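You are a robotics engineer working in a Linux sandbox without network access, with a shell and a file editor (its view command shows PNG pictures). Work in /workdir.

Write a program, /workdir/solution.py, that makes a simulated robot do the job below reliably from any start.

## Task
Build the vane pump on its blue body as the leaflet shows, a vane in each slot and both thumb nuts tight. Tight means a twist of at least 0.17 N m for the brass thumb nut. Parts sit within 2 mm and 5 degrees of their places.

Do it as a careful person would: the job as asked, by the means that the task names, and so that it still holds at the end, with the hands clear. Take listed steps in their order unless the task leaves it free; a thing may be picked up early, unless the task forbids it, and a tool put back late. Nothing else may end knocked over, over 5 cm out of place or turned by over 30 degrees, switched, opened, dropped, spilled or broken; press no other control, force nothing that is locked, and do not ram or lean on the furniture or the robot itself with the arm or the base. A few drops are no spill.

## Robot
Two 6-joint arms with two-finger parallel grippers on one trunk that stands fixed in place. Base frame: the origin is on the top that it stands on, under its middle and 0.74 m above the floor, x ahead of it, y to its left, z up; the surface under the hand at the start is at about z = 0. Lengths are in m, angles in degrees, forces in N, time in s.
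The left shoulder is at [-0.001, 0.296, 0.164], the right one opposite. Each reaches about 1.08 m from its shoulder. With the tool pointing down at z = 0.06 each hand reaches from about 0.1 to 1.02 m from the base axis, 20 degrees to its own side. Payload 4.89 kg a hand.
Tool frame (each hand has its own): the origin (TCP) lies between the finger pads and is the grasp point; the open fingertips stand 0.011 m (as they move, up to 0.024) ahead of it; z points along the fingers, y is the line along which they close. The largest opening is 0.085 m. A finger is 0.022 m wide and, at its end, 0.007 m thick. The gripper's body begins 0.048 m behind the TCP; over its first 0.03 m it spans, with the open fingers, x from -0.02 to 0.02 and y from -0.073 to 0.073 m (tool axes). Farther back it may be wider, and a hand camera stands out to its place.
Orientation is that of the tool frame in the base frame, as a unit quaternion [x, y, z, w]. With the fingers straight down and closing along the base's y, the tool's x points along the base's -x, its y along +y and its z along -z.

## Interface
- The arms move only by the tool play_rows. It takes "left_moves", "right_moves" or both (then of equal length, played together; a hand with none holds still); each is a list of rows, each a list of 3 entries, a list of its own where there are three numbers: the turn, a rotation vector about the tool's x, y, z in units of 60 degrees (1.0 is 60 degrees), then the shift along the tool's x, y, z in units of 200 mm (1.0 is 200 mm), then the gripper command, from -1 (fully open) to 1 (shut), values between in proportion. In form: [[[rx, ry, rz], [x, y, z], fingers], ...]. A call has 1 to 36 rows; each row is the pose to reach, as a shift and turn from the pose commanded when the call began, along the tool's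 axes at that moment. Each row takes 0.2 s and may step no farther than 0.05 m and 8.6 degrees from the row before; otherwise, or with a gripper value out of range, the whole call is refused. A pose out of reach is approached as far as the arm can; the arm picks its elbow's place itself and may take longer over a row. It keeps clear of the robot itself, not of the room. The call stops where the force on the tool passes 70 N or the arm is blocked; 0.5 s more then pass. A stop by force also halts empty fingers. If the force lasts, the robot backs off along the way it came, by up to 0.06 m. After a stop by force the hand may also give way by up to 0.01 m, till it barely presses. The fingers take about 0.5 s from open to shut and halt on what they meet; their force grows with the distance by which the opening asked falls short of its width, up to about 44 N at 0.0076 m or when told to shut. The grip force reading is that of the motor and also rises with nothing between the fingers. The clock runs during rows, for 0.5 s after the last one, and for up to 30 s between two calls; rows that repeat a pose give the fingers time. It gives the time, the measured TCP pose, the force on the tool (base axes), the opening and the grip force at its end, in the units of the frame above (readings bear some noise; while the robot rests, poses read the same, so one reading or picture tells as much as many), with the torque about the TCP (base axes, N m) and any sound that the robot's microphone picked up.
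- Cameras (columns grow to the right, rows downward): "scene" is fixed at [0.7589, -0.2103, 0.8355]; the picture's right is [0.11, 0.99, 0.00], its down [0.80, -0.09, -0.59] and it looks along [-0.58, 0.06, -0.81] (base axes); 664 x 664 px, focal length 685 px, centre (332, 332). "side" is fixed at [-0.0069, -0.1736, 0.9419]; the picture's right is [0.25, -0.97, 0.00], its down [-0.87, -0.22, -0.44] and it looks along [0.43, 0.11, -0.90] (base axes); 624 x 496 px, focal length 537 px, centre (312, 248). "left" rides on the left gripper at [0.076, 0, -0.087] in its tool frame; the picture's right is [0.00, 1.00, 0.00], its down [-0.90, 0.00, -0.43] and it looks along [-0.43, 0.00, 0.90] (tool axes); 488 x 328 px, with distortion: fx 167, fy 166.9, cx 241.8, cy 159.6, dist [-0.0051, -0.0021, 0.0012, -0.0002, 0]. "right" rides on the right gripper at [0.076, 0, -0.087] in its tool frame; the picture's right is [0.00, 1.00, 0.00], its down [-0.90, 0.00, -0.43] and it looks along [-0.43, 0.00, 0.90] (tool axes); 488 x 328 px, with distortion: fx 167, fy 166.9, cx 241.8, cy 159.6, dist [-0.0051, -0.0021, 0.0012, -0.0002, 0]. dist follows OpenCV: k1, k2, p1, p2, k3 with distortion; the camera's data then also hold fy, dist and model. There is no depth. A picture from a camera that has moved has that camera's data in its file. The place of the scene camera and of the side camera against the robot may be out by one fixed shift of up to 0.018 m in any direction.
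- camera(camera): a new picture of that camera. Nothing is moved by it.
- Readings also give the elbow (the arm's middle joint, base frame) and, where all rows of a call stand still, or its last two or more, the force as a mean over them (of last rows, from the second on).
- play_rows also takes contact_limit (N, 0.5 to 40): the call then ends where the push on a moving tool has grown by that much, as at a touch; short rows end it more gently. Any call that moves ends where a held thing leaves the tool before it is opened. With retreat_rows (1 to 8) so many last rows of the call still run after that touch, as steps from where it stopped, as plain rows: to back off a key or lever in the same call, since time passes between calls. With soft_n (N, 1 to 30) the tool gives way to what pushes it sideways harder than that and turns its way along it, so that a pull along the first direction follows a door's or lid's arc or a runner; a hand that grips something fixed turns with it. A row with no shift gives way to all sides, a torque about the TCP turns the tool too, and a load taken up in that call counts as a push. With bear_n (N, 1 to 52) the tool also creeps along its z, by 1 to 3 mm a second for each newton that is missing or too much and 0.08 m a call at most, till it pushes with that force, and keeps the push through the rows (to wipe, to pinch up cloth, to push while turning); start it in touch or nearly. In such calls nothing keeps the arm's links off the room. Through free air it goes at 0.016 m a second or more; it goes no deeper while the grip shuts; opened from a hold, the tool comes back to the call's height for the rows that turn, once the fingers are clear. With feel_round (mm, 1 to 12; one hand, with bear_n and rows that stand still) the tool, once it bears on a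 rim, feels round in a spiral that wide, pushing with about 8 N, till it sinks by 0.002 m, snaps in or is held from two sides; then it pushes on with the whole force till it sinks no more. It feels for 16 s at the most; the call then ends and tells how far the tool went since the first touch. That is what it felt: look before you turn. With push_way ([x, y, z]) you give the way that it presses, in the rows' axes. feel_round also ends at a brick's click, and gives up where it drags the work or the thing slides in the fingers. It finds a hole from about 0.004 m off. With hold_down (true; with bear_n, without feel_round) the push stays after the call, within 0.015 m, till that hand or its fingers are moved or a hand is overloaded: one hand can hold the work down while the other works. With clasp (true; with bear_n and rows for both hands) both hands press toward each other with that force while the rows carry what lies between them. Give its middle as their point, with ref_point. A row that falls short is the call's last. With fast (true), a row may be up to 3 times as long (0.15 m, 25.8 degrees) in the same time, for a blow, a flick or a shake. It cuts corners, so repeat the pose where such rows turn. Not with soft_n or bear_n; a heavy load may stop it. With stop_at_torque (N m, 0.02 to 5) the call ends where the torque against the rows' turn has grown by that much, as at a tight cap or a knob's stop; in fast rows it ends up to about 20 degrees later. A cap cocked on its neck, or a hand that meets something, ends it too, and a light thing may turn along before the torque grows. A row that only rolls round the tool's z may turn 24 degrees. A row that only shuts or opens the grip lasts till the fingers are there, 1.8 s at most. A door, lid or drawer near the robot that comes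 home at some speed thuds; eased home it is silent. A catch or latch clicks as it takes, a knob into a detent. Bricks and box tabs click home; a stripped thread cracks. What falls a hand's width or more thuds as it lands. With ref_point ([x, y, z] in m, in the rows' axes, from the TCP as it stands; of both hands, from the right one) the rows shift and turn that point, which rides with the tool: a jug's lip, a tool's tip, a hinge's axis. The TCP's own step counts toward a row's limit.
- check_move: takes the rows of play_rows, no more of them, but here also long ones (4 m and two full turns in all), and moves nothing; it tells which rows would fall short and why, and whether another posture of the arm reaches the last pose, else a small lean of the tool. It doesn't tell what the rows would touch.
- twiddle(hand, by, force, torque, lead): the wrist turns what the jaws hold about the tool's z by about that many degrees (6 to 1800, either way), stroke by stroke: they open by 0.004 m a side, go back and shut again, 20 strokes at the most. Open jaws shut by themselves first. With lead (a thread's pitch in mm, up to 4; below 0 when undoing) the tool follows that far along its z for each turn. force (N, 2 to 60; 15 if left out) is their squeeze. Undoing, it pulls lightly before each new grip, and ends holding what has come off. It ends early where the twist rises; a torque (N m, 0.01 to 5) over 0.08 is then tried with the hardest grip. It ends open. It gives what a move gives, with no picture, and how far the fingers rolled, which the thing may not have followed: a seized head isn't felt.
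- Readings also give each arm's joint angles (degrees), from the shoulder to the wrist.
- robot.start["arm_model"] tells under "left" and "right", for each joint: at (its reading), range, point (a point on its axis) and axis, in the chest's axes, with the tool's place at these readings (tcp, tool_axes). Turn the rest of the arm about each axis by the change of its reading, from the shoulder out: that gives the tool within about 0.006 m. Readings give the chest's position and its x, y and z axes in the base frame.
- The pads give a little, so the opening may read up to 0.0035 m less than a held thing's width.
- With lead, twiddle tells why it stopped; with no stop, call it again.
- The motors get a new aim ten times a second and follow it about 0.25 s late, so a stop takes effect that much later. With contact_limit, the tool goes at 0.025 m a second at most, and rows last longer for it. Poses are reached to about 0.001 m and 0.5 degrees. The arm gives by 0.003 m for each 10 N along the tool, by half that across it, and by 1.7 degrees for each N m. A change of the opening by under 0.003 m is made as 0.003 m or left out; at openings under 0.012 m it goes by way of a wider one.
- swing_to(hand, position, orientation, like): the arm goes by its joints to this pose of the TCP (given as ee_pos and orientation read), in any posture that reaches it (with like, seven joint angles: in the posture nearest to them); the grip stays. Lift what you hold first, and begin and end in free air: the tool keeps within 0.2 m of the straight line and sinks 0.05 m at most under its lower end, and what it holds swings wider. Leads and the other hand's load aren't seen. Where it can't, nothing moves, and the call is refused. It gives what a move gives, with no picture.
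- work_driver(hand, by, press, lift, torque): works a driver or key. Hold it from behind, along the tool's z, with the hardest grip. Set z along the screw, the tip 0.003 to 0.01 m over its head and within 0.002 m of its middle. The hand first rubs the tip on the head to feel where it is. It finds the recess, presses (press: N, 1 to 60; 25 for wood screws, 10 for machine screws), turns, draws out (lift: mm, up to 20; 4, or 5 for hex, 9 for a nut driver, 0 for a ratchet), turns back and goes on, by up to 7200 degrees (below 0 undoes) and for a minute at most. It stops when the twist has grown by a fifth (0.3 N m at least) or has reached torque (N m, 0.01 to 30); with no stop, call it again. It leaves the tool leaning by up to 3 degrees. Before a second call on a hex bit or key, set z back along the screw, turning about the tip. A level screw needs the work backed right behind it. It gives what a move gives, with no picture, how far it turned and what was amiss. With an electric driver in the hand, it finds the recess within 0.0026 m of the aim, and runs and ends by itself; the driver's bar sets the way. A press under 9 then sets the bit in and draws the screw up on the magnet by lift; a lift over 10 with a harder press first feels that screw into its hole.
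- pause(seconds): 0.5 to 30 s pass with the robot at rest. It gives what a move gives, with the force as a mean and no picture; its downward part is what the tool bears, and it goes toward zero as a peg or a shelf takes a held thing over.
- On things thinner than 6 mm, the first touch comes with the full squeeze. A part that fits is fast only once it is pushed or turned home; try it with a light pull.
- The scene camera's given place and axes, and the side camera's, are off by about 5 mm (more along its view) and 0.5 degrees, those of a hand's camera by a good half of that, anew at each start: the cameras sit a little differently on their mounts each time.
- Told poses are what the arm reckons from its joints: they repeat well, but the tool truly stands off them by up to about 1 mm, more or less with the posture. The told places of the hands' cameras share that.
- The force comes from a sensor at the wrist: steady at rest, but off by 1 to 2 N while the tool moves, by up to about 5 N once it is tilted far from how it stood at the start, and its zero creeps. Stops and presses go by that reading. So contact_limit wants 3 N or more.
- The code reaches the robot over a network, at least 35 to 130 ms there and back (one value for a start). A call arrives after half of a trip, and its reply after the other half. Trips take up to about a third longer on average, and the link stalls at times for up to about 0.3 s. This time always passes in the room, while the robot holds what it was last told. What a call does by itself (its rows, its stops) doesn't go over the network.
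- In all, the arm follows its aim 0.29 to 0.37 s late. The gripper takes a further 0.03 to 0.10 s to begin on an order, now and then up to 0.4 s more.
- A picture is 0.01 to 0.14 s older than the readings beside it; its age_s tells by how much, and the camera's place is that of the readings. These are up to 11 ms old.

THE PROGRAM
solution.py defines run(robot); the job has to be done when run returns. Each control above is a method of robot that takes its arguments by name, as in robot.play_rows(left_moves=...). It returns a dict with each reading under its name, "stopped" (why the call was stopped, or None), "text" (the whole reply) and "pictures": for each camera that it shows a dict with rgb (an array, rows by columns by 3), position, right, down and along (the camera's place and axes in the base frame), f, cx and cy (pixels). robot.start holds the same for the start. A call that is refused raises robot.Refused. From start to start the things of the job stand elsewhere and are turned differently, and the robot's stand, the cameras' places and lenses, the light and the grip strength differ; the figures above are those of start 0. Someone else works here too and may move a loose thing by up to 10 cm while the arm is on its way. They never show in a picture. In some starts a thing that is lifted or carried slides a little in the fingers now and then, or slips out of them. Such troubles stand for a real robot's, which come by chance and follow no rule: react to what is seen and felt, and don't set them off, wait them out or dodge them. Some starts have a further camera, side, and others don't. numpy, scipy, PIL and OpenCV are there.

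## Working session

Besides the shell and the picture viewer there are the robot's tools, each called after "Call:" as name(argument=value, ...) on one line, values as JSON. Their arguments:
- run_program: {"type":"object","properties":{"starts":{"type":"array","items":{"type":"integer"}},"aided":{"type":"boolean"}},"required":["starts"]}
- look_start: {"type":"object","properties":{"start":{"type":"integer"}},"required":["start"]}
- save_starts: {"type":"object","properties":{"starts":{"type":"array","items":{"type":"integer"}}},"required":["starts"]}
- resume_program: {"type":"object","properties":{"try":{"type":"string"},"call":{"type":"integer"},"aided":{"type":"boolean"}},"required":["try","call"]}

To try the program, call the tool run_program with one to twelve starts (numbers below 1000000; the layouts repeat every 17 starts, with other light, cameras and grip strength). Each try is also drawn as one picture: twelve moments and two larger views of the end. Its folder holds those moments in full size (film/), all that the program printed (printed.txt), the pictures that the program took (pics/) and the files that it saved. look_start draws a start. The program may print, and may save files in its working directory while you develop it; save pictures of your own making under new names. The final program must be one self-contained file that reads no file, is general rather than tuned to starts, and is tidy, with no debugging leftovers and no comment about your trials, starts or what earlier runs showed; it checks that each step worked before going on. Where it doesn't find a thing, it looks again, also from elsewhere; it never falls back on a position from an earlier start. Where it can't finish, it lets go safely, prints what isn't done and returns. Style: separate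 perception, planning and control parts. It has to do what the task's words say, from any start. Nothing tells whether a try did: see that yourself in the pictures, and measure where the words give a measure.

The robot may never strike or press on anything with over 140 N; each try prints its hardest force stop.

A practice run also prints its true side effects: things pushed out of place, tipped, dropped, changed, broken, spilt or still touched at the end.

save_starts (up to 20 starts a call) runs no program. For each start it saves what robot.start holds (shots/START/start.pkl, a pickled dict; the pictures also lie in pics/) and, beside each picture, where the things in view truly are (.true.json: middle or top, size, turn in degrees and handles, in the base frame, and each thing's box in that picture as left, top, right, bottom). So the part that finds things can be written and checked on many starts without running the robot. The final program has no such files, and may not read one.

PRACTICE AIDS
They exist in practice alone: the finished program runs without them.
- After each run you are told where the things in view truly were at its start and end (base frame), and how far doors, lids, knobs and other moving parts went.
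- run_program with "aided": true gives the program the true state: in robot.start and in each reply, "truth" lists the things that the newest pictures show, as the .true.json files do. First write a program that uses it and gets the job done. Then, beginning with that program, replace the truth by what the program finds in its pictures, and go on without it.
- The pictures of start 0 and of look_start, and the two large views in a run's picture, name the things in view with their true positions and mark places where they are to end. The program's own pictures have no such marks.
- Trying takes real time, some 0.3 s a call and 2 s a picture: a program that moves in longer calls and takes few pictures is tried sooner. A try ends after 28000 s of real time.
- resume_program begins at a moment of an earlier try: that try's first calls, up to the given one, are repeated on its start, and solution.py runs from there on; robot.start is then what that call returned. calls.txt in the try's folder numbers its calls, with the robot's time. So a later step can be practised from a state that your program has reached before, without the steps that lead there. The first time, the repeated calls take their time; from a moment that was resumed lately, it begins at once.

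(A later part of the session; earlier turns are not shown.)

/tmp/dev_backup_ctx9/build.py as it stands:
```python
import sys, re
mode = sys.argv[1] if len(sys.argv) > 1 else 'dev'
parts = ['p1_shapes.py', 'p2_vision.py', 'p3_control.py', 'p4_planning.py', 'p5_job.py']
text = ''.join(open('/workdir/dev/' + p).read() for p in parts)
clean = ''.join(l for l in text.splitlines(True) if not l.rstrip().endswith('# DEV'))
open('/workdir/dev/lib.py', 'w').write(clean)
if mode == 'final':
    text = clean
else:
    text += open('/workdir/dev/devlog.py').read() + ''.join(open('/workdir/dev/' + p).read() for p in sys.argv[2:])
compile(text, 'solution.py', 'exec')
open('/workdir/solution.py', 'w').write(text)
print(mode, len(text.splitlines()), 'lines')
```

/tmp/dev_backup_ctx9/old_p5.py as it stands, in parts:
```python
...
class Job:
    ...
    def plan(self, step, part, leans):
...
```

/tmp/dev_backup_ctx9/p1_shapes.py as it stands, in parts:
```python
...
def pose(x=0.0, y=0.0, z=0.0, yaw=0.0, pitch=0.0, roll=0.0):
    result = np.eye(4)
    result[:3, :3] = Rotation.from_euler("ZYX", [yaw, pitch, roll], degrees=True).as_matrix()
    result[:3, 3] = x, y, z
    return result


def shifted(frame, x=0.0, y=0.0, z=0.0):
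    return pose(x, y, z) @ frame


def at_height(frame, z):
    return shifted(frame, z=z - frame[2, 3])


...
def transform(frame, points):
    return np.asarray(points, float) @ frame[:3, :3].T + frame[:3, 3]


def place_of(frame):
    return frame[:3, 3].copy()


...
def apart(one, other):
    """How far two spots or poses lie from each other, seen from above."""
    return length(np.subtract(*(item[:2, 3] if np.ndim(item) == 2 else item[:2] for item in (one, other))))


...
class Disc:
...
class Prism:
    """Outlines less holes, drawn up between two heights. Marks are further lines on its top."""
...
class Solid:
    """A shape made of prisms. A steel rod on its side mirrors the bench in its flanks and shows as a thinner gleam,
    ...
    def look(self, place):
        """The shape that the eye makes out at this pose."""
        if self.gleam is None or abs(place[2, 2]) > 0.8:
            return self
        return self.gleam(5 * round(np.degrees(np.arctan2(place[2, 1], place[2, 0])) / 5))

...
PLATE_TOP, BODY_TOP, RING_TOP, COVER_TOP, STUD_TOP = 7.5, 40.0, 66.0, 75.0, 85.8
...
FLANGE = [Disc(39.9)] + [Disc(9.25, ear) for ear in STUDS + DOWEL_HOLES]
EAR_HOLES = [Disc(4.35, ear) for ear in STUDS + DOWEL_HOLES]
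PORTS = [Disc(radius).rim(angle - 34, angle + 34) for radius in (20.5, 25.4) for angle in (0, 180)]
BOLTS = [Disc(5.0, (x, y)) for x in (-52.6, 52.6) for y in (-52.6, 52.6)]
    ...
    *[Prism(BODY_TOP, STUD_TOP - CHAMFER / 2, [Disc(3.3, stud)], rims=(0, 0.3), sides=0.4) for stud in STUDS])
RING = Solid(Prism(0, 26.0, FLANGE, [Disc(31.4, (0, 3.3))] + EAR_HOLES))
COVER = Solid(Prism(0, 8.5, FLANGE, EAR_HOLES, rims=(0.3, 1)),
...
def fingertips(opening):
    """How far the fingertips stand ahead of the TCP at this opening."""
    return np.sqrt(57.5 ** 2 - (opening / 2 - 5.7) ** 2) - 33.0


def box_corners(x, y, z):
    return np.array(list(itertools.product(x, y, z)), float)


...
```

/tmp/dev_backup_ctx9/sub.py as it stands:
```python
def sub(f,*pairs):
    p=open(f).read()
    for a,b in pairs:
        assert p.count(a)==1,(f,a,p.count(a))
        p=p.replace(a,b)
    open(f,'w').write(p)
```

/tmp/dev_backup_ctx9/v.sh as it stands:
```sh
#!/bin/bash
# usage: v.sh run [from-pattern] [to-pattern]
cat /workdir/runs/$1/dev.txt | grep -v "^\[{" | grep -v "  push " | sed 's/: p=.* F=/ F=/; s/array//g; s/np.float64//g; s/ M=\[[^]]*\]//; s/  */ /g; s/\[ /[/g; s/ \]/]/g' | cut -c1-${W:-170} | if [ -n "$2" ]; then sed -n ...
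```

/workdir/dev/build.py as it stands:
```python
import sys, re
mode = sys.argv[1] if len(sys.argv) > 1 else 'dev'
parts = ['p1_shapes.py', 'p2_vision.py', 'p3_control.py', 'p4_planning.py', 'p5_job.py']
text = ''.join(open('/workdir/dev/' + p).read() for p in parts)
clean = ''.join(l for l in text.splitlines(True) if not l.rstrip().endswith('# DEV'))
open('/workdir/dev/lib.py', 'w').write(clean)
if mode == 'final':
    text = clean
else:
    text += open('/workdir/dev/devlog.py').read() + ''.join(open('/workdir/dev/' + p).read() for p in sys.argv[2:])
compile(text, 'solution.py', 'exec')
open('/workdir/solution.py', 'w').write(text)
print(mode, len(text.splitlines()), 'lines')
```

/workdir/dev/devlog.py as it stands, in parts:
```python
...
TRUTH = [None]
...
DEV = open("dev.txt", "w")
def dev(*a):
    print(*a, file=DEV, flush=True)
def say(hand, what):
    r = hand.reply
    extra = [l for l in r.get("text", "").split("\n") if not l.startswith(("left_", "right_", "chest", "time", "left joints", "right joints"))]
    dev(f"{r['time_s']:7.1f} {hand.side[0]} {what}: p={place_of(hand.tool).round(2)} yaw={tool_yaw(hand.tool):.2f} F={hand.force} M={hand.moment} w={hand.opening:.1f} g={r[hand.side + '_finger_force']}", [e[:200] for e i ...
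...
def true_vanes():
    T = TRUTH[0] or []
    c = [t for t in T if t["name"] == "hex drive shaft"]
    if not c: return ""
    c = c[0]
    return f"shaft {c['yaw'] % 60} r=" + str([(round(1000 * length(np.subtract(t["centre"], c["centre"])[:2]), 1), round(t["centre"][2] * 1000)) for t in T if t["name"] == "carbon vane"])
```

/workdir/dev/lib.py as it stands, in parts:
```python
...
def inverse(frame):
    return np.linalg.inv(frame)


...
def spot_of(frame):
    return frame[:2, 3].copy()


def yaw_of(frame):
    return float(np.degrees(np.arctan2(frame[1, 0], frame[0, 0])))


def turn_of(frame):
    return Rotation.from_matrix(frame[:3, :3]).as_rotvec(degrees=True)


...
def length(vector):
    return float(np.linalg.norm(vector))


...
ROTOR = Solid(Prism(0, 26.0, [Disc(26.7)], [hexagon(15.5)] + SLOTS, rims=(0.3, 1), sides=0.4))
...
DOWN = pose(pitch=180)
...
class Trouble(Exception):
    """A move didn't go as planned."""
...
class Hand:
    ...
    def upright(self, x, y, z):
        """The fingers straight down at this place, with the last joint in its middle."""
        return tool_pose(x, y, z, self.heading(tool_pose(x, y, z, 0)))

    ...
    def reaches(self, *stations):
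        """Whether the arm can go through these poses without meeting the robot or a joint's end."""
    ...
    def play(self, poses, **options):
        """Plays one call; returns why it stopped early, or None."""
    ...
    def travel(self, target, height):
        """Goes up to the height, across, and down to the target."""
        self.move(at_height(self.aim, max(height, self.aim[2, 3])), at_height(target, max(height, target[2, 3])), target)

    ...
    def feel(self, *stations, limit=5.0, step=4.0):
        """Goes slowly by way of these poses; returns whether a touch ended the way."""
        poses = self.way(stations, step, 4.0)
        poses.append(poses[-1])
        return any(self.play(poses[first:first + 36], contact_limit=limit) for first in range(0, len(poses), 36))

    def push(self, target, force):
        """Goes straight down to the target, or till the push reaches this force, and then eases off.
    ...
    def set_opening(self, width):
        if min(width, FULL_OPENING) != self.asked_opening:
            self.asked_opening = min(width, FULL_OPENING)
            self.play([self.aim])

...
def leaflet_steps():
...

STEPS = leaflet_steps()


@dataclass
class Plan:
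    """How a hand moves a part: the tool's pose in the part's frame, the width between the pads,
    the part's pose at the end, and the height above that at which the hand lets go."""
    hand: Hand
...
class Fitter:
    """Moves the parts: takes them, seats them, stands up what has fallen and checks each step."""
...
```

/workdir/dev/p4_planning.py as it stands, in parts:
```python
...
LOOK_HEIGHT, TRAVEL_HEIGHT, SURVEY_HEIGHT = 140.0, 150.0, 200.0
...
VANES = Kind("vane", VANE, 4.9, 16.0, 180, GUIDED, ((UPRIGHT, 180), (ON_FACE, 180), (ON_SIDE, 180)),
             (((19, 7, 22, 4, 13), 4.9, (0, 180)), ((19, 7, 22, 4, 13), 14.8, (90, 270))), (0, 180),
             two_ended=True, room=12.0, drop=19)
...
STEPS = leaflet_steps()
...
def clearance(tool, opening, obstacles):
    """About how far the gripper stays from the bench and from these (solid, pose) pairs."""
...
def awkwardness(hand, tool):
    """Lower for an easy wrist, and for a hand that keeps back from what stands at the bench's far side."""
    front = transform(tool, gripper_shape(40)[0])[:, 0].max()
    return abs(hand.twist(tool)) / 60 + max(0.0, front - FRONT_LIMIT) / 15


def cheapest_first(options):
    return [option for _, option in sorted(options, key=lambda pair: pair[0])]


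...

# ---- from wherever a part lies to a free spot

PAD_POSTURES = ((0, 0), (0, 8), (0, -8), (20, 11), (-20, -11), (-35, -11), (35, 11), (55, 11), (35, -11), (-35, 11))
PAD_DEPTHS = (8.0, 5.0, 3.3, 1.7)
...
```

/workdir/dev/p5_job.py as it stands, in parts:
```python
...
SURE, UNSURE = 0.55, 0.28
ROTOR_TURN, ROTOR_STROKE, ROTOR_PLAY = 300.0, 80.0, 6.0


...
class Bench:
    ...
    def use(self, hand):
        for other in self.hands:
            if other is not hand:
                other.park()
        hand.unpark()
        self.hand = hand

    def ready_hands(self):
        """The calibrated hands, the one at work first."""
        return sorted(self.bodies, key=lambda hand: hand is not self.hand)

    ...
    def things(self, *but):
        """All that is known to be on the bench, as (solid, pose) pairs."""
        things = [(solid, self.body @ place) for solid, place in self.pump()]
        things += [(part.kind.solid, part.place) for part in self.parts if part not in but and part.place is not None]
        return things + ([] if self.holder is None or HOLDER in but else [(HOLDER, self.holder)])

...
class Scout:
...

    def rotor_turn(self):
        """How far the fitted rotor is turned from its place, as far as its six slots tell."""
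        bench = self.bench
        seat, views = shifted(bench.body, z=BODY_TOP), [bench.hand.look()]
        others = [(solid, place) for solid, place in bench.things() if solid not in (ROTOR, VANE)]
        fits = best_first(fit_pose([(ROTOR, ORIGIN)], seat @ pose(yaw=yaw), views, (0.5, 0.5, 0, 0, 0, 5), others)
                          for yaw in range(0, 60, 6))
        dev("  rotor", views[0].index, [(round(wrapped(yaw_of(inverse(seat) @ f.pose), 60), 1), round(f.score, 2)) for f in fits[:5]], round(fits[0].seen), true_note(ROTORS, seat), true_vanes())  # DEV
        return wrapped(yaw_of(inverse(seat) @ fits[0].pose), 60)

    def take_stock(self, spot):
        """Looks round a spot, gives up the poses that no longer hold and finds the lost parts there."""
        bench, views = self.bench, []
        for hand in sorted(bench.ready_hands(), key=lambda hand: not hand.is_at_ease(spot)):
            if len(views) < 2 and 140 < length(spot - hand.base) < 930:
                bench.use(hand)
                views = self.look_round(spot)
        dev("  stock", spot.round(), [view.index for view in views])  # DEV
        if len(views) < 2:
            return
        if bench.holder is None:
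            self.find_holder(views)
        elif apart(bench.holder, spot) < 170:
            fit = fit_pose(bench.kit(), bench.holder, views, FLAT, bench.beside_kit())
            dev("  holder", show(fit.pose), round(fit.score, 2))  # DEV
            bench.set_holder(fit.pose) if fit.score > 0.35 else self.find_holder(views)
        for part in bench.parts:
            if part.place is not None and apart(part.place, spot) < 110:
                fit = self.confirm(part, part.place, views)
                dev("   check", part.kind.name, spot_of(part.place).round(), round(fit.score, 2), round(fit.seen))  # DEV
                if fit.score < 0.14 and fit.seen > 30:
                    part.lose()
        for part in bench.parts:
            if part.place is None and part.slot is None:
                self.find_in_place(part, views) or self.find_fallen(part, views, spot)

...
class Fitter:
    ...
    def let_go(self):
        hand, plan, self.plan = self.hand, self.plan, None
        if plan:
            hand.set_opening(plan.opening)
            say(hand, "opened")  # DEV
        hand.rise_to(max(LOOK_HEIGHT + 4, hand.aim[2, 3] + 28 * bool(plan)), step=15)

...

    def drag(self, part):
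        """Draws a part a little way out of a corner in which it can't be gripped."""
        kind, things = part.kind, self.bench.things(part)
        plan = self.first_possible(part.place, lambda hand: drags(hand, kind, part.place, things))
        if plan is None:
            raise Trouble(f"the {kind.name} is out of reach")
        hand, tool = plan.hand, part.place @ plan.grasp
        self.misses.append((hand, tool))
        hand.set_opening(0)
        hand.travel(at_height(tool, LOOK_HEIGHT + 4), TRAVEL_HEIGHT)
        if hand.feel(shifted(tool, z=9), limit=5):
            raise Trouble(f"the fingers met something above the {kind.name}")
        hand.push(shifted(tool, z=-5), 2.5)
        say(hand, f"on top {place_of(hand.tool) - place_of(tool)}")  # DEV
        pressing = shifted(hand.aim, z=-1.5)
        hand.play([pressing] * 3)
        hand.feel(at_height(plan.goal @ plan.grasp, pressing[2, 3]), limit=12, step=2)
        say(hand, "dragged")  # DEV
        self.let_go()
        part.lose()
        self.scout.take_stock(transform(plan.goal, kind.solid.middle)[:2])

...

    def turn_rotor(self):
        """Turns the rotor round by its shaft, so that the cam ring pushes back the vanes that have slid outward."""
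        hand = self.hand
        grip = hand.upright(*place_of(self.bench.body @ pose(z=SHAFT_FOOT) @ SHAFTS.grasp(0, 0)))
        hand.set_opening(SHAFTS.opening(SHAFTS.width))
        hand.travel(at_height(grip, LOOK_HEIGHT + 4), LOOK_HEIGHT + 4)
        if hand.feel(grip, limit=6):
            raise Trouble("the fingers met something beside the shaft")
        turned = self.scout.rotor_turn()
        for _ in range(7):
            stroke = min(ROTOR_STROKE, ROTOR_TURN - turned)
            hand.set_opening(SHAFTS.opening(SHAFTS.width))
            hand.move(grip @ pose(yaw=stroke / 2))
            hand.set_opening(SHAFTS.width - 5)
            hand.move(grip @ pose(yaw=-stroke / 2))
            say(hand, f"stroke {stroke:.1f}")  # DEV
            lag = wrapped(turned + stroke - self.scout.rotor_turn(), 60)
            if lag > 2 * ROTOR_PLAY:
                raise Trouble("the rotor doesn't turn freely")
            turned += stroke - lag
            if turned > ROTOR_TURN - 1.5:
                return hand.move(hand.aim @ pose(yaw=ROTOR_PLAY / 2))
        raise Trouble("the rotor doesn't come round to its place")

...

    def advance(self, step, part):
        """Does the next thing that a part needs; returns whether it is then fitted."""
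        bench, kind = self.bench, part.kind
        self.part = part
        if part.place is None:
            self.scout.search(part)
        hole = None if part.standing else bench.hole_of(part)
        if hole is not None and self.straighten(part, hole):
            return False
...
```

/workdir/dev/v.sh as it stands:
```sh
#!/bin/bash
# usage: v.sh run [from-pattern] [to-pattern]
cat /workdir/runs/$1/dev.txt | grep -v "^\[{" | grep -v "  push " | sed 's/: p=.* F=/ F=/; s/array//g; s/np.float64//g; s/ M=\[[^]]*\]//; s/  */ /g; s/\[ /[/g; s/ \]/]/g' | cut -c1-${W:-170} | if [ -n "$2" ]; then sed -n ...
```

View /tmp/a.png

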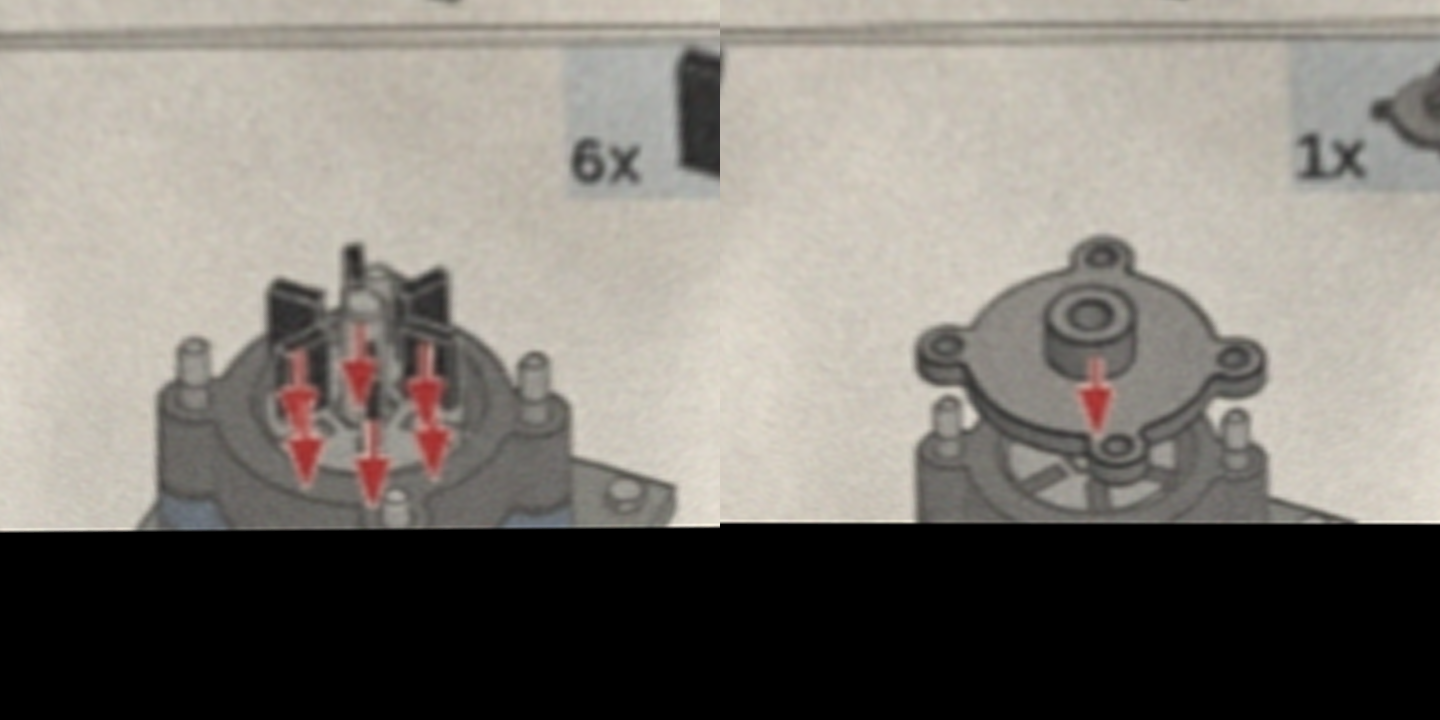

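```bash
cd /workdir/dev && cp -r /workdir/dev /tmp/dev_backup_ctx10 && cat > /tmp/ed.py <<'EOF'
import re
from sub import sub
s=open('p5_job.py').read()
a=s.index('    def rotor_turn(self):'); b=s.index('    def take_stock(self, spot):')
s=s[:a]+s[b:]
a=s.index('    def turn_rotor(self):'); b=s.index('    def advance(self, step, part):')
s=s[:a]+'''    def draw_in(self, step):
        """Strokes a vane from the cam ring toward the shaft with a corner of the fingertips."""
        bench, outward = self.bench, step.seat[:2, 0]
        radii = BORE.radius + BORE.centre @ outward - 1.5, STROKE_END
        for hand in bench.ready_hands():
            bench.use(hand)
            tools = plan_stroke(hand, [transform(bench.body, [*radius * outward, RING_TOP]) for radius in radii], bench.things())
            if tools:
                self.stroke(*tools)
                hand.look()  # DEV
                dev("  drawn", (place_of(hand.tool) - place_of(tools[1])).round(2), true_vanes())  # DEV
                if apart(hand.tool, tools[1]) > STROKE_SHORT:
                    raise Trouble(f"the {step.name} doesn't slide into its slot")
                return
        raise Trouble(f"the {step.name} can't be reached to draw it in")

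    def bed_vanes(self):
        """Brings the vanes flush with the rotor, since one may slide outward as it drops into its slot."""
        for step in (step for step in STEPS if step.kind is VANES):
            for _ in range(3):
                try:
                    self.let_go()
                    self.draw_in(step)
                    break
                except Trouble as trouble:
                    print(f"{step.name}: {trouble}.")
                    say(self.hand, f"TROUBLE {trouble}")  # DEV
        self.let_go()

'''+s[b:]
open('p5_job.py','w').write(s)
sub('p5_job.py',
('ROTOR_TURN, ROTOR_STROKE, ROTOR_PLAY = 300.0, 80.0, 6.0\n','STROKE_END, STROKE_SHORT = 22.0, 6.0\n'),
('''    def drag(self, part):
''','''    def stroke(self, first, last):
        """Sets the shut fingertips lightly on what lies under the first pose, and draws them along to the last."""
        hand = self.hand
        hand.set_opening(0)
        hand.travel(at_height(first, LOOK_HEIGHT + 4), TRAVEL_HEIGHT)
        if hand.feel(shifted(first, z=6), limit=5):
            raise Trouble("the fingertips met something on their way down")
        hand.push(shifted(first, z=-5), 2.5)
        say(hand, f"on top {place_of(hand.tool) - place_of(first)}")  # DEV
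        pressing = shifted(hand.aim, z=-1.2)
        hand.play([pressing] * 3)
        hand.feel(at_height(last, pressing[2, 3]), limit=12, step=2)
        say(hand, "dragged")  # DEV

    def drag(self, part):
'''),
('''        hand, tool = plan.hand, part.place @ plan.grasp
        self.misses.append((hand, tool))
        hand.set_opening(0)
        hand.travel(at_height(tool, LOOK_HEIGHT + 4), TRAVEL_HEIGHT)
        if hand.feel(shifted(tool, z=9), limit=5):
            raise Trouble(f"the fingers met something above the {kind.name}")
        hand.push(shifted(tool, z=-5), 2.5)
        say(hand, f"on top {place_of(hand.tool) - place_of(tool)}")  # DEV
        pressing = shifted(hand.aim, z=-1.5)
        hand.play([pressing] * 3)
        hand.feel(at_height(plan.goal @ plan.grasp, pressing[2, 3]), limit=12, step=2)
        say(hand, "dragged")  # DEV
''','''        self.misses.append((plan.hand, part.place @ plan.grasp))
        self.stroke(part.place @ plan.grasp, plan.goal @ plan.grasp)
'''))
sub('p1_shapes.py',('RING = Solid(Prism(0, 26.0, FLANGE, [Disc(31.4, (0, 3.3))] + EAR_HOLES))','RING = Solid(Prism(0, 26.0, FLANGE, [BORE] + EAR_HOLES))'),
('PORTS = [','BORE = Disc(31.4, (0, 3.3))\nPORTS = ['))
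sub('p4_planning.py',('''

# ---- from wherever a part lies''','''

def plan_stroke(hand, spots, obstacles):
    """The tool's poses, leaning alike, with one corner of the shut fingertips on each of these spots, or None."""
    options, corners = [], box_corners((-11, 11), (-7, 7), (fingertips(0),))
    for yaw, pitch, roll in itertools.product(range(0, 360, 15), (-8, 8), (-10, 10)):
        turn = pose(yaw=yaw, pitch=pitch, roll=roll) @ DOWN
        lowest = min(transform(turn, corners), key=lambda corner: corner[2])
        tools = [shifted(turn, *(spot - lowest)) for spot in spots]
        if all(map(hand.may_reach, tools)):
            gap = min(clearance(shifted(tool, z=5), 0, obstacles) for tool in tools)
            if gap > 1.5:
                options.append((awkwardness(hand, tools[0]) + max(0.0, 4 - gap), tools))
    return next((tools for tools in cheapest_first(options)[:40]
                 if hand.reaches(at_height(tools[0], TRAVEL_HEIGHT), *tools)), None)


# ---- from wherever a part lies'''))
EOF
PYTHONPATH=. python /tmp/ed.py && python build.py dev e10a.py
```

```text
dev 2307 lines
```

Call:
resume_program(try="037_start53", call=876, aided=true)

```text
start 53: the program ran to its end; ended at 1668 s after 136 calls; force stops 0; side effects: none; picture: runs/042_start53/film.png
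truly, at the start (base frame, m): pump dowel middle [0.259, 0.056, 0.029], turned 176.0 degrees; pump dowel middle [0.253, -0.039, 0.029], turned 176.0 degrees; hex drive shaft middle [0.256, 0.008, 0.053], turned -94.0 degrees; slotted rotor middle [0.243, 0.382, 0.013], turned -116.0 degrees; carbon vane middle [0.173, 0.062, 0.018], turned -94.0 degrees; carbon vane middle [0.17, 0.014, 0.018], turned -94.0 degrees; carbon vane middle [0.167, -0.034, 0.018], turned -94.0 degrees; carbon vane middle [0.211, 0.06, 0.018], turned -94.0 degrees; carbon vane middle [0.208, 0.012, 0.018], turned -94.0 degrees; carbon vane middle [0.205, -0.036, 0.018], turned -94.0 degrees; black cam ring middle [0.057, 0.161, 0.013], turned 45.0 degrees; pump cover middle [0.395, 0.309, 0.013], turned -149.0 degrees; brass thumb nut middle [0.383, 0.195, 0.011], turned -46.0 degrees; brass thumb nut middle [0.434, -0.053, 0.011], turned -8.0 degrees; vane holder middle [0.216, 0.011, 0.007], turned -94.0 degrees; vane pump leaflet middle [0.61, 0.197, 0.133], turned -84.0 degrees
truly, at the end (base frame, m): pump dowel middle [0.253, 0.129, 0.05], turned 175.0 degrees; pump dowel middle [0.333, 0.17, 0.05], turned -180.0 degrees; hex drive shaft middle [0.29, 0.155, 0.056], turned -90.0 degrees; slotted rotor middle [0.29, 0.155, 0.053], turned -90.0 degrees; carbon vane middle [0.307, 0.164, 0.053], turned -150.0 degrees; carbon vane middle [0.29, 0.174, 0.053], turned -90.0 degrees; carbon vane middle [0.274, 0.164, 0.053], turned 150.0 degrees; carbon vane middle [0.273, 0.145, 0.053], turned -150.0 degrees; carbon vane middle [0.29, 0.134, 0.053], turned -90.0 degrees; carbon vane middle [0.307, 0.145, 0.053], turned -30.0 degrees; black cam ring middle [0.293, 0.155, 0.053],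 turned -90.0 degrees; pump cover middle [0.395, 0.309, 0.013], turned -149.0 degrees; brass thumb nut middle [0.383, 0.195, 0.011], turned -46.0 degrees; brass thumb nut middle [0.434, -0.053, 0.011], turned -8.0 degrees; vane holder middle [0.216, 0.011, 0.007], turned -94.0 degrees; vane pump leaflet middle [0.61, 0.197, 0.133], turned -84.0 degrees
fitted
```

```bash
cd /workdir/dev && W=260 ./v.sh 042_start53 | head -60
```

```text
cal [289.4 154.54 0.] [-90.09 0. 0.] 0.5813263701958513
cal [289.51 155.71 0.] [-89.97 0. 0.] 0.5955512268789781
 1563.5 r on top [0.07669772 0.1789073 -0.99861296] F=[-0.5 -0.6 -0.5] w=0.0 g=23.7 
 1566.5 r dragged F=[-0.1 -1.8 3.1] w=0.0 g=23.8 
 drawn [0.19 -0.03 -1.11] shaft 30.0 r=[(20.6, 53), (20.0, 53), (19.7, 53), (20.6, 53), (21.0, 53), (25.6, 53)]
 1583.6 r on top [0.40656497 0.14614193 -1.38721729] F=[1. 0.3 2.5] w=0.0 g=23.6 
 1587.0 r dragged F=[3.1 -2.1 4.1] w=0.0 g=24.4 
 drawn [1.63 -0.92 -1.55] shaft 30.0 r=[(20.6, 53), (20.0, 53), (19.7, 53), (20.6, 53), (21.0, 53), (18.9, 53)]
 1603.8 r on top [-0.02506252 0.1111436 -1.36583441] F=[0.6 -0.4 0.] w=0.0 g=23.5 
 1607.2 r dragged F=[2.1 0.2 2.4] w=0.0 g=23.5 
 drawn [-0.02 0. -1.43] shaft 30.0 r=[(18.9, 53), (20.0, 53), (19.7, 53), (20.6, 53), (21.0, 53), (18.9, 53)]
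 1623.1 r on top [-0.3804838 -0.04472543 -1.48665662] F=[-0.6 -0.7 1.1] w=0.0 g=23.4 
 1626.1 r dragged F=[-0.4 1.9 2.7] w=0.0 g=23.8 
 drawn [-0.02 0.05 -1.51] shaft 30.0 r=[(19.7, 53), (20.0, 53), (20.2, 53), (20.1, 53), (20.0, 53), (19.2, 53)]
 1643.1 r on top [-0.03744509 0.07483495 -1.1991629] F=[-1.7 -2.4 3.3] w=0.0 g=24.1 
 1645.9 r dragged F=[-3.5 0.9 5.2] w=0.0 g=23.3 
 drawn [-0.36 0.44 -1.45] shaft 30.0 r=[(19.7, 53), (20.0, 53), (18.9, 53), (20.1, 53), (20.0, 53), (19.2, 53)]
 1661.8 r on top [-0.06754008 0.07820872 -0.96791639] F=[-0.2 -1.5 -1.1] w=0.0 g=23.2 
 1664.6 r dragged F=[-1.6 -2.4 3.5] w=0.0 g=23.9 
 drawn [0.15 -0.42 -1.32] shaft 30.0 r=[(19.2, 53), (19.0, 53), (18.4, 53), (19.7, 53), (21.0, 53), (19.7, 53)]
```

```bash
cd /workdir/dev && cat > e11.py <<'EOF'


def _options(hand, spots, obstacles, a, b):
    options, corners = [], box_corners((-11, 11), (-7, 7), (fingertips(0),))
    for yaw, pitch, roll in itertools.product(range(0, 360, 15), (-a, a), (-b, b)):
        turn = pose(yaw=yaw, pitch=pitch, roll=roll) @ DOWN
        lowest = min(transform(turn, corners), key=lambda corner: corner[2])
        tools = [shifted(turn, *(spot - lowest)) for spot in spots]
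        if all(map(hand.may_reach, tools)):
            gap = min(clearance(shifted(tool, z=5), 0, obstacles) for tool in tools)
            if gap > 1.5:
                options.append(((yaw, pitch, roll), round(gap, 1), tools))
    return options


def _radius(bench, n):
    T = TRUTH[0] or []
    c = np.array([t for t in T if t["name"] == "slotted rotor"][0]["centre"][:2]) * 1000
    u = (bench.body @ STEPS[5 + n].seat)[:2, 0]
    return round(max(float((np.array(t["centre"][:2]) * 1000 - c) @ u) for t in T if t["name"] == "carbon vane"), 1)


def _bed(self):
    bench, hand = self.bench, self.hand
    hand.travel(hand.upright(*spot_of(bench.body), 150), 150)
    hand.look(); dev("before", true_vanes())
    for n, a, b, count in TESTS:
        outward = STEPS[5 + n].seat[:2, 0]
        bore = BORE.radius + BORE.centre @ outward
        spots = [transform(bench.body, [*r * outward, RING_TOP]) for r in (bore - 1.5, 22, 17, 17 + bore - 26)]
        options = _options(hand, spots[:2], bench.things(), a, b)
        outs = _options(hand, [transform(bench.body, [*r * outward, RING_TOP]) for r in (20, 20 + bore - 26)], bench.things(), a, b)
        dev("vane", n, (a, b), "options", len(options), len(outs), "heading", round(yaw_of(bench.body @ STEPS[5 + n].seat)))
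        for k, (name, gap, tools) in enumerate(options[::max(1, len(options) // count)][:count]):
            out = min(outs, key=lambda o: length(turn_of(o[2][0] @ inverse(tools[0]))))
            if not hand.reaches(at_height(tools[0], TRAVEL_HEIGHT), *tools): continue
            self.stroke(*out[2]); hand.look(); r0 = _radius(bench, n); self.let_go()
            self.stroke(*tools); hand.look(); r1 = _radius(bench, n)
            dev("RESULT", n, "out", out[0], r0, "in", name, gap, r1, (place_of(hand.tool) - place_of(tools[1])).round(1), hand.force, [t["yaw"] for t in TRUTH[0] if t["name"] == "slotted rotor"])
            self.let_go()
Fitter.bed_vanes = _bed
TESTS = [(0, 8, 10, 10), (1, 8, 10, 10), (0, 12, 14, 6), (2, 12, 14, 8)]
EOF
python build.py dev e10a.py e11.py
```

```text
dev 2349 lines
```

Call:
resume_program(try="037_start53", call=876, aided=true)

```text
start 53: the program ran to its end; ended at 2536 s after 759 calls; force stops 0; side effects: none; picture: runs/043_start53/film.png
truly, at the start (base frame, m): pump dowel middle [0.259, 0.056, 0.029], turned 176.0 degrees; pump dowel middle [0.253, -0.039, 0.029], turned 176.0 degrees; hex drive shaft middle [0.256, 0.008, 0.053], turned -94.0 degrees; slotted rotor middle [0.243, 0.382, 0.013], turned -116.0 degrees; carbon vane middle [0.173, 0.062, 0.018], turned -94.0 degrees; carbon vane middle [0.17, 0.014, 0.018], turned -94.0 degrees; carbon vane middle [0.167, -0.034, 0.018], turned -94.0 degrees; carbon vane middle [0.211, 0.06, 0.018], turned -94.0 degrees; carbon vane middle [0.208, 0.012, 0.018], turned -94.0 degrees; carbon vane middle [0.205, -0.036, 0.018], turned -94.0 degrees; black cam ring middle [0.057, 0.161, 0.013], turned 45.0 degrees; pump cover middle [0.395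, 0.309, 0.013], turned -149.0 degrees; brass thumb nut middle [0.383, 0.195, 0.011], turned -46.0 degrees; brass thumb nut middle [0.434, -0.053, 0.011], turned -8.0 degrees; vane holder middle [0.216, 0.011, 0.007], turned -94.0 degrees; vane pump leaflet middle [0.61, 0.197, 0.133], turned -84.0 degrees
truly, at the end (base frame, m): pump dowel middle [0.253, 0.129, 0.05], turned 175.0 degrees; pump dowel middle [0.333, 0.17, 0.05], turned -180.0 degrees; hex drive shaft middle [0.289, 0.155, 0.056], turned -90.0 degrees; slotted rotor middle [0.289, 0.155, 0.053], turned -90.0 degrees; carbon vane middle [0.306, 0.164, 0.053], turned -149.0 degrees; carbon vane middle [0.29, 0.175, 0.053], turned -90.0 degrees; carbon vane middle [0.272, 0.165, 0.053], turned 150.0 degrees; carbon vane middle [0.272, 0.145, 0.053], turned -150.0 degrees; carbon vane middle [0.289, 0.135, 0.053], turned -90.0 degrees; carbon vane middle [0.307, 0.145, 0.053], turned -30.0 degrees; black cam ring middle [0.293, 0.155, 0.053], turned -90.0 degrees; pump cover middle [0.395, 0.309, 0.013], turned -149.0 degrees; brass thumb nut middle [0.383, 0.195, 0.011], turned -46.0 degrees; brass thumb nut middle [0.434, -0.053, 0.011], turned -8.0 degrees; vane holder middle [0.216, 0.011, 0.007], turned -94.0 degrees; vane pump leaflet middle [0.61, 0.197, 0.133], turned -84.0 degrees
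fitted
```

```bash
cd /workdir/dev && R=$(ls /workdir/runs | tail -1); echo $R; W=200 ./v.sh $R | grep "RESULT\|^vane\|before"
```

```text
043_start53
before shaft 30.0 r=[(20.6, 53), (20.0, 53), (19.7, 53), (20.6, 53), (22.0, 53), (25.6, 53)]
vane 0 (8, 10) options 6 7 heading -90
RESULT 0 out (45, 8, 10) 23.0 in (45, 8, 10) 3.2 20.0 [-0.1 -0.9 -1.5] [-0.3 -5.1 6.2] [-90.0]
RESULT 0 out (60, 8, 10) 21.0 in (60, 8, 10) 4.2 20.0 [0.1 -0.2 -1.3] [0.2 -3.3 2.] [-90.0]
RESULT 0 out (75, 8, 10) 21.0 in (75, 8, 10) 3.8 20.0 [0.3 -0.3 -1.6] [-1.3 -2.3 3.2] [-90.0]
RESULT 0 out (90, 8, 10) 19.0 in (90, 8, 10) 3.3 20.0 [0.1 0.1 -1.3] [-0.8 -2.3 3.] [-90.0]
RESULT 0 out (255, -8, -10) 22.0 in (255, -8, -10) 3.8 20.0 [0.1 -0.6 -1.4] [-0.7 -3.9 3.8] [-90.0]
RESULT 0 out (270, -8, -10) 21.0 in (270, -8, -10) 3.3 19.0 [0.6 0.2 -1.5] [-0.5 -0.5 3.1] [-90.0]
vane 1 (8, 10) options 28 22 heading -30
RESULT 1 out (0, -8, -10) 26.4 in (0, -8, -10) 1.7 22.8 [0.2 0.3 -1.7] [0. -0.5 4.4] [-90.0]
RESULT 1 out (0, -8, -10) 22.0 in (15, -8, -10) 1.8 19.2 [1.3 -0.7 -1.8] [3.9 -2.7 5.3] [-90.0]
RESULT 1 out (120, 8, -10) 22.8 in (105, 8, -10) 1.8 19.2 [1.9 -1. -2.3] [3.7 -4.8 4.5] [-89.0]
RESULT 1 out (120, 8, -10) 23.3 in (120, 8, -10) 1.7 19.7 [2.2 -1.2 -2.2] [6.6 -4.8 3.7] [-89.0]
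RESULT 1 out (135, 8, -10) 20.6 in (135, 8, -10) 2.4 19.7 [2.7 -1.4 -2.] [6.4 -4.1 3.9] [-90.0]
RESULT 1 out (150, 8, -10) 19.7 in (150, 8, -10) 3.3 19.2 [3.3 -0.9 -1.5] [10. -4.1 2.8] [-89.0]
RESULT 1 out (165, 8, -10) 23.3 in (165, 8, -10) 4.0 20.6 [4.5 -2.2 -1.9] [1.3 -0.6 0.3] [-90.0]
RESULT 1 out (180, 8, -10) 23.3 in (180, 8, -10) 4.2 19.2 [0.4 -0.1 -1.7] [2.1 -0.5 4.2] [-88.0]
RESULT 1 out (195, 8, -10) 23.7 in (195, 8, -10) 3.3 19.2 [-0.4 0.1 -1.8] [0.6 -0.3 3.3] [-88.0]
RESULT 1 out (300, -8, -10) 19.2 in (285, -8, -10) 1.7 20.1 [0.1 -0.4 -1.3] [-0.5 -1.7 3.6] [-88.0]
vane 0 (12, 14) options 5 5 heading -90
RESULT 0 out (60, 12, 14) 19.0 in (60, 12, 14) 3.8 20.0 [0.4 -0.3 -1.7] [-1.1 -2.6 3.3] [-89.0]
RESULT 0 out (75, 12, 14) 21.0 in (75, 12, 14) 3.2 20.0 [0.2 -0.3 -1.4] [-0.4 -1.8 3.6] [-90.0]
RESULT 0 out (90, 12, 14) 22.0 in (90, 12, 14) 2.1 20.0 [0.4 -3.2 -1.5] [-1.9 0.1 1.9] [-91.0]
RESULT 0 out (255, -12, -14) 21.0 in (255, -12, -14) 3.2 20.0 [-0.2 -1. -1.8] [-2.3 -2.3 3.2] [-92.0]
RESULT 0 out (270, -12, -14) 22.0 in (270, -12, -14) 2.1 20.0 [-0.2 -3.7 -2.1] [-2.1 -1.1 0.8] [-92.0]
vane 2 (12, 14) options 5 5 heading 30
RESULT 2 out (30, -12, 14) 19.2 in (30, -12, 14) 2.1 19.2 [0.2 0.1 -1.4] [0.8 0.3 0.7] [-91.0]
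RESULT 2 out (45, -12, 14) 22.3 in (45, -12, 14) 3.2 20.1 [4.9 2.5 -2.2] [1.5 1.6 -1.3] [-91.0]
RESULT 2 out (60, -12, 14) 19.2 in (60, -12, 14) 3.8 19.2 [6. 3. -1.9] [0.4 0.8 0.9] [-90.0]
RESULT 2 out (210, 12, -14) 23.3 in (210, 12, -14) 2.1 19.7 [0.2 0.3 -1.3] [0.8 0.1 -0.2] [-90.0]
RESULT 2 out (240, 12, -14) 19.7 in (240, 12, -14) 3.8 19.2 [0.8 0.6 -1.9] [2.3 1.4 2.6] [-90.0]
```

```bash
cd /workdir/dev && cat > /tmp/ed.py <<'EOF'
from sub import sub
s=open('p5_job.py').read()
a=s.index('    def draw_in(self, step):'); b=s.index('    def advance(self, step, part):')
s=s[:a]+'''    def draw_in(self, step):
        """Strokes a vane from the cam ring toward the shaft with a corner of the fingertips."""
        bench = self.bench
        line = [[*radius * step.seat[:2, 0], RING_TOP] for radius in (bore_beyond(step.seat) - 1.5, ROTOR.radius - 4.7)]
        for hand in bench.ready_hands():
            bench.use(hand)
            tools = plan_stroke(hand, transform(bench.body, line), bench.things())
            if tools:
                self.stroke(*tools)
                hand.look()  # DEV
                dev("  drawn", (place_of(hand.tool) - place_of(tools[1])).round(2), true_vanes())  # DEV
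                if apart(hand.tool, tools[1]) > 7.5:
                    raise Trouble(f"the {step.name} doesn't slide into its slot")
                return
        raise Trouble(f"the {step.name} can't be reached to draw it in")

    def bed_vanes(self):
        """A vane may slide outward as it drops into its slot, so those with room for that are twice drawn back."""
        for step in 2 * [step for step in STEPS if step.kind is VANES and bore_beyond(step.seat) > ROTOR.radius + 3]:
            try:
                self.draw_in(step)
            except Trouble as trouble:
                print(f"{step.name}: {trouble}.")
                say(self.hand, f"TROUBLE {trouble}")  # DEV
            self.let_go()

'''+s[b:]
open('p5_job.py','w').write(s)
sub('p5_job.py',('STROKE_END, STROKE_SHORT = 22.0, 6.0\n',''),
('hand.feel(at_height(last, pressing[2, 3]), limit=12, step=2)','hand.feel(at_height(last, pressing[2, 3]), limit=8, step=2)'))
sub('p4_planning.py',('''STEPS = leaflet_steps()
''','''STEPS = leaflet_steps()


def bore_beyond(seat):
    """About how far from the shaft's axis the cam ring's bore lies, in line with a vane's seat."""
    return BORE.radius + BORE.centre @ seat[:2, 0]
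'''))
EOF
PYTHONPATH=. python /tmp/ed.py && python build.py && python -c "
import lib
print(lib.ROTOR.radius,[round(lib.bore_beyond(s.seat),1) for s in lib.STEPS if s.kind is lib.VANES])"
```

```text
dev 2258 lines
26.700000000000003 [np.float64(31.4), np.float64(34.3), np.float64(34.3), np.float64(31.4), np.float64(28.5), np.float64(28.5)]
```

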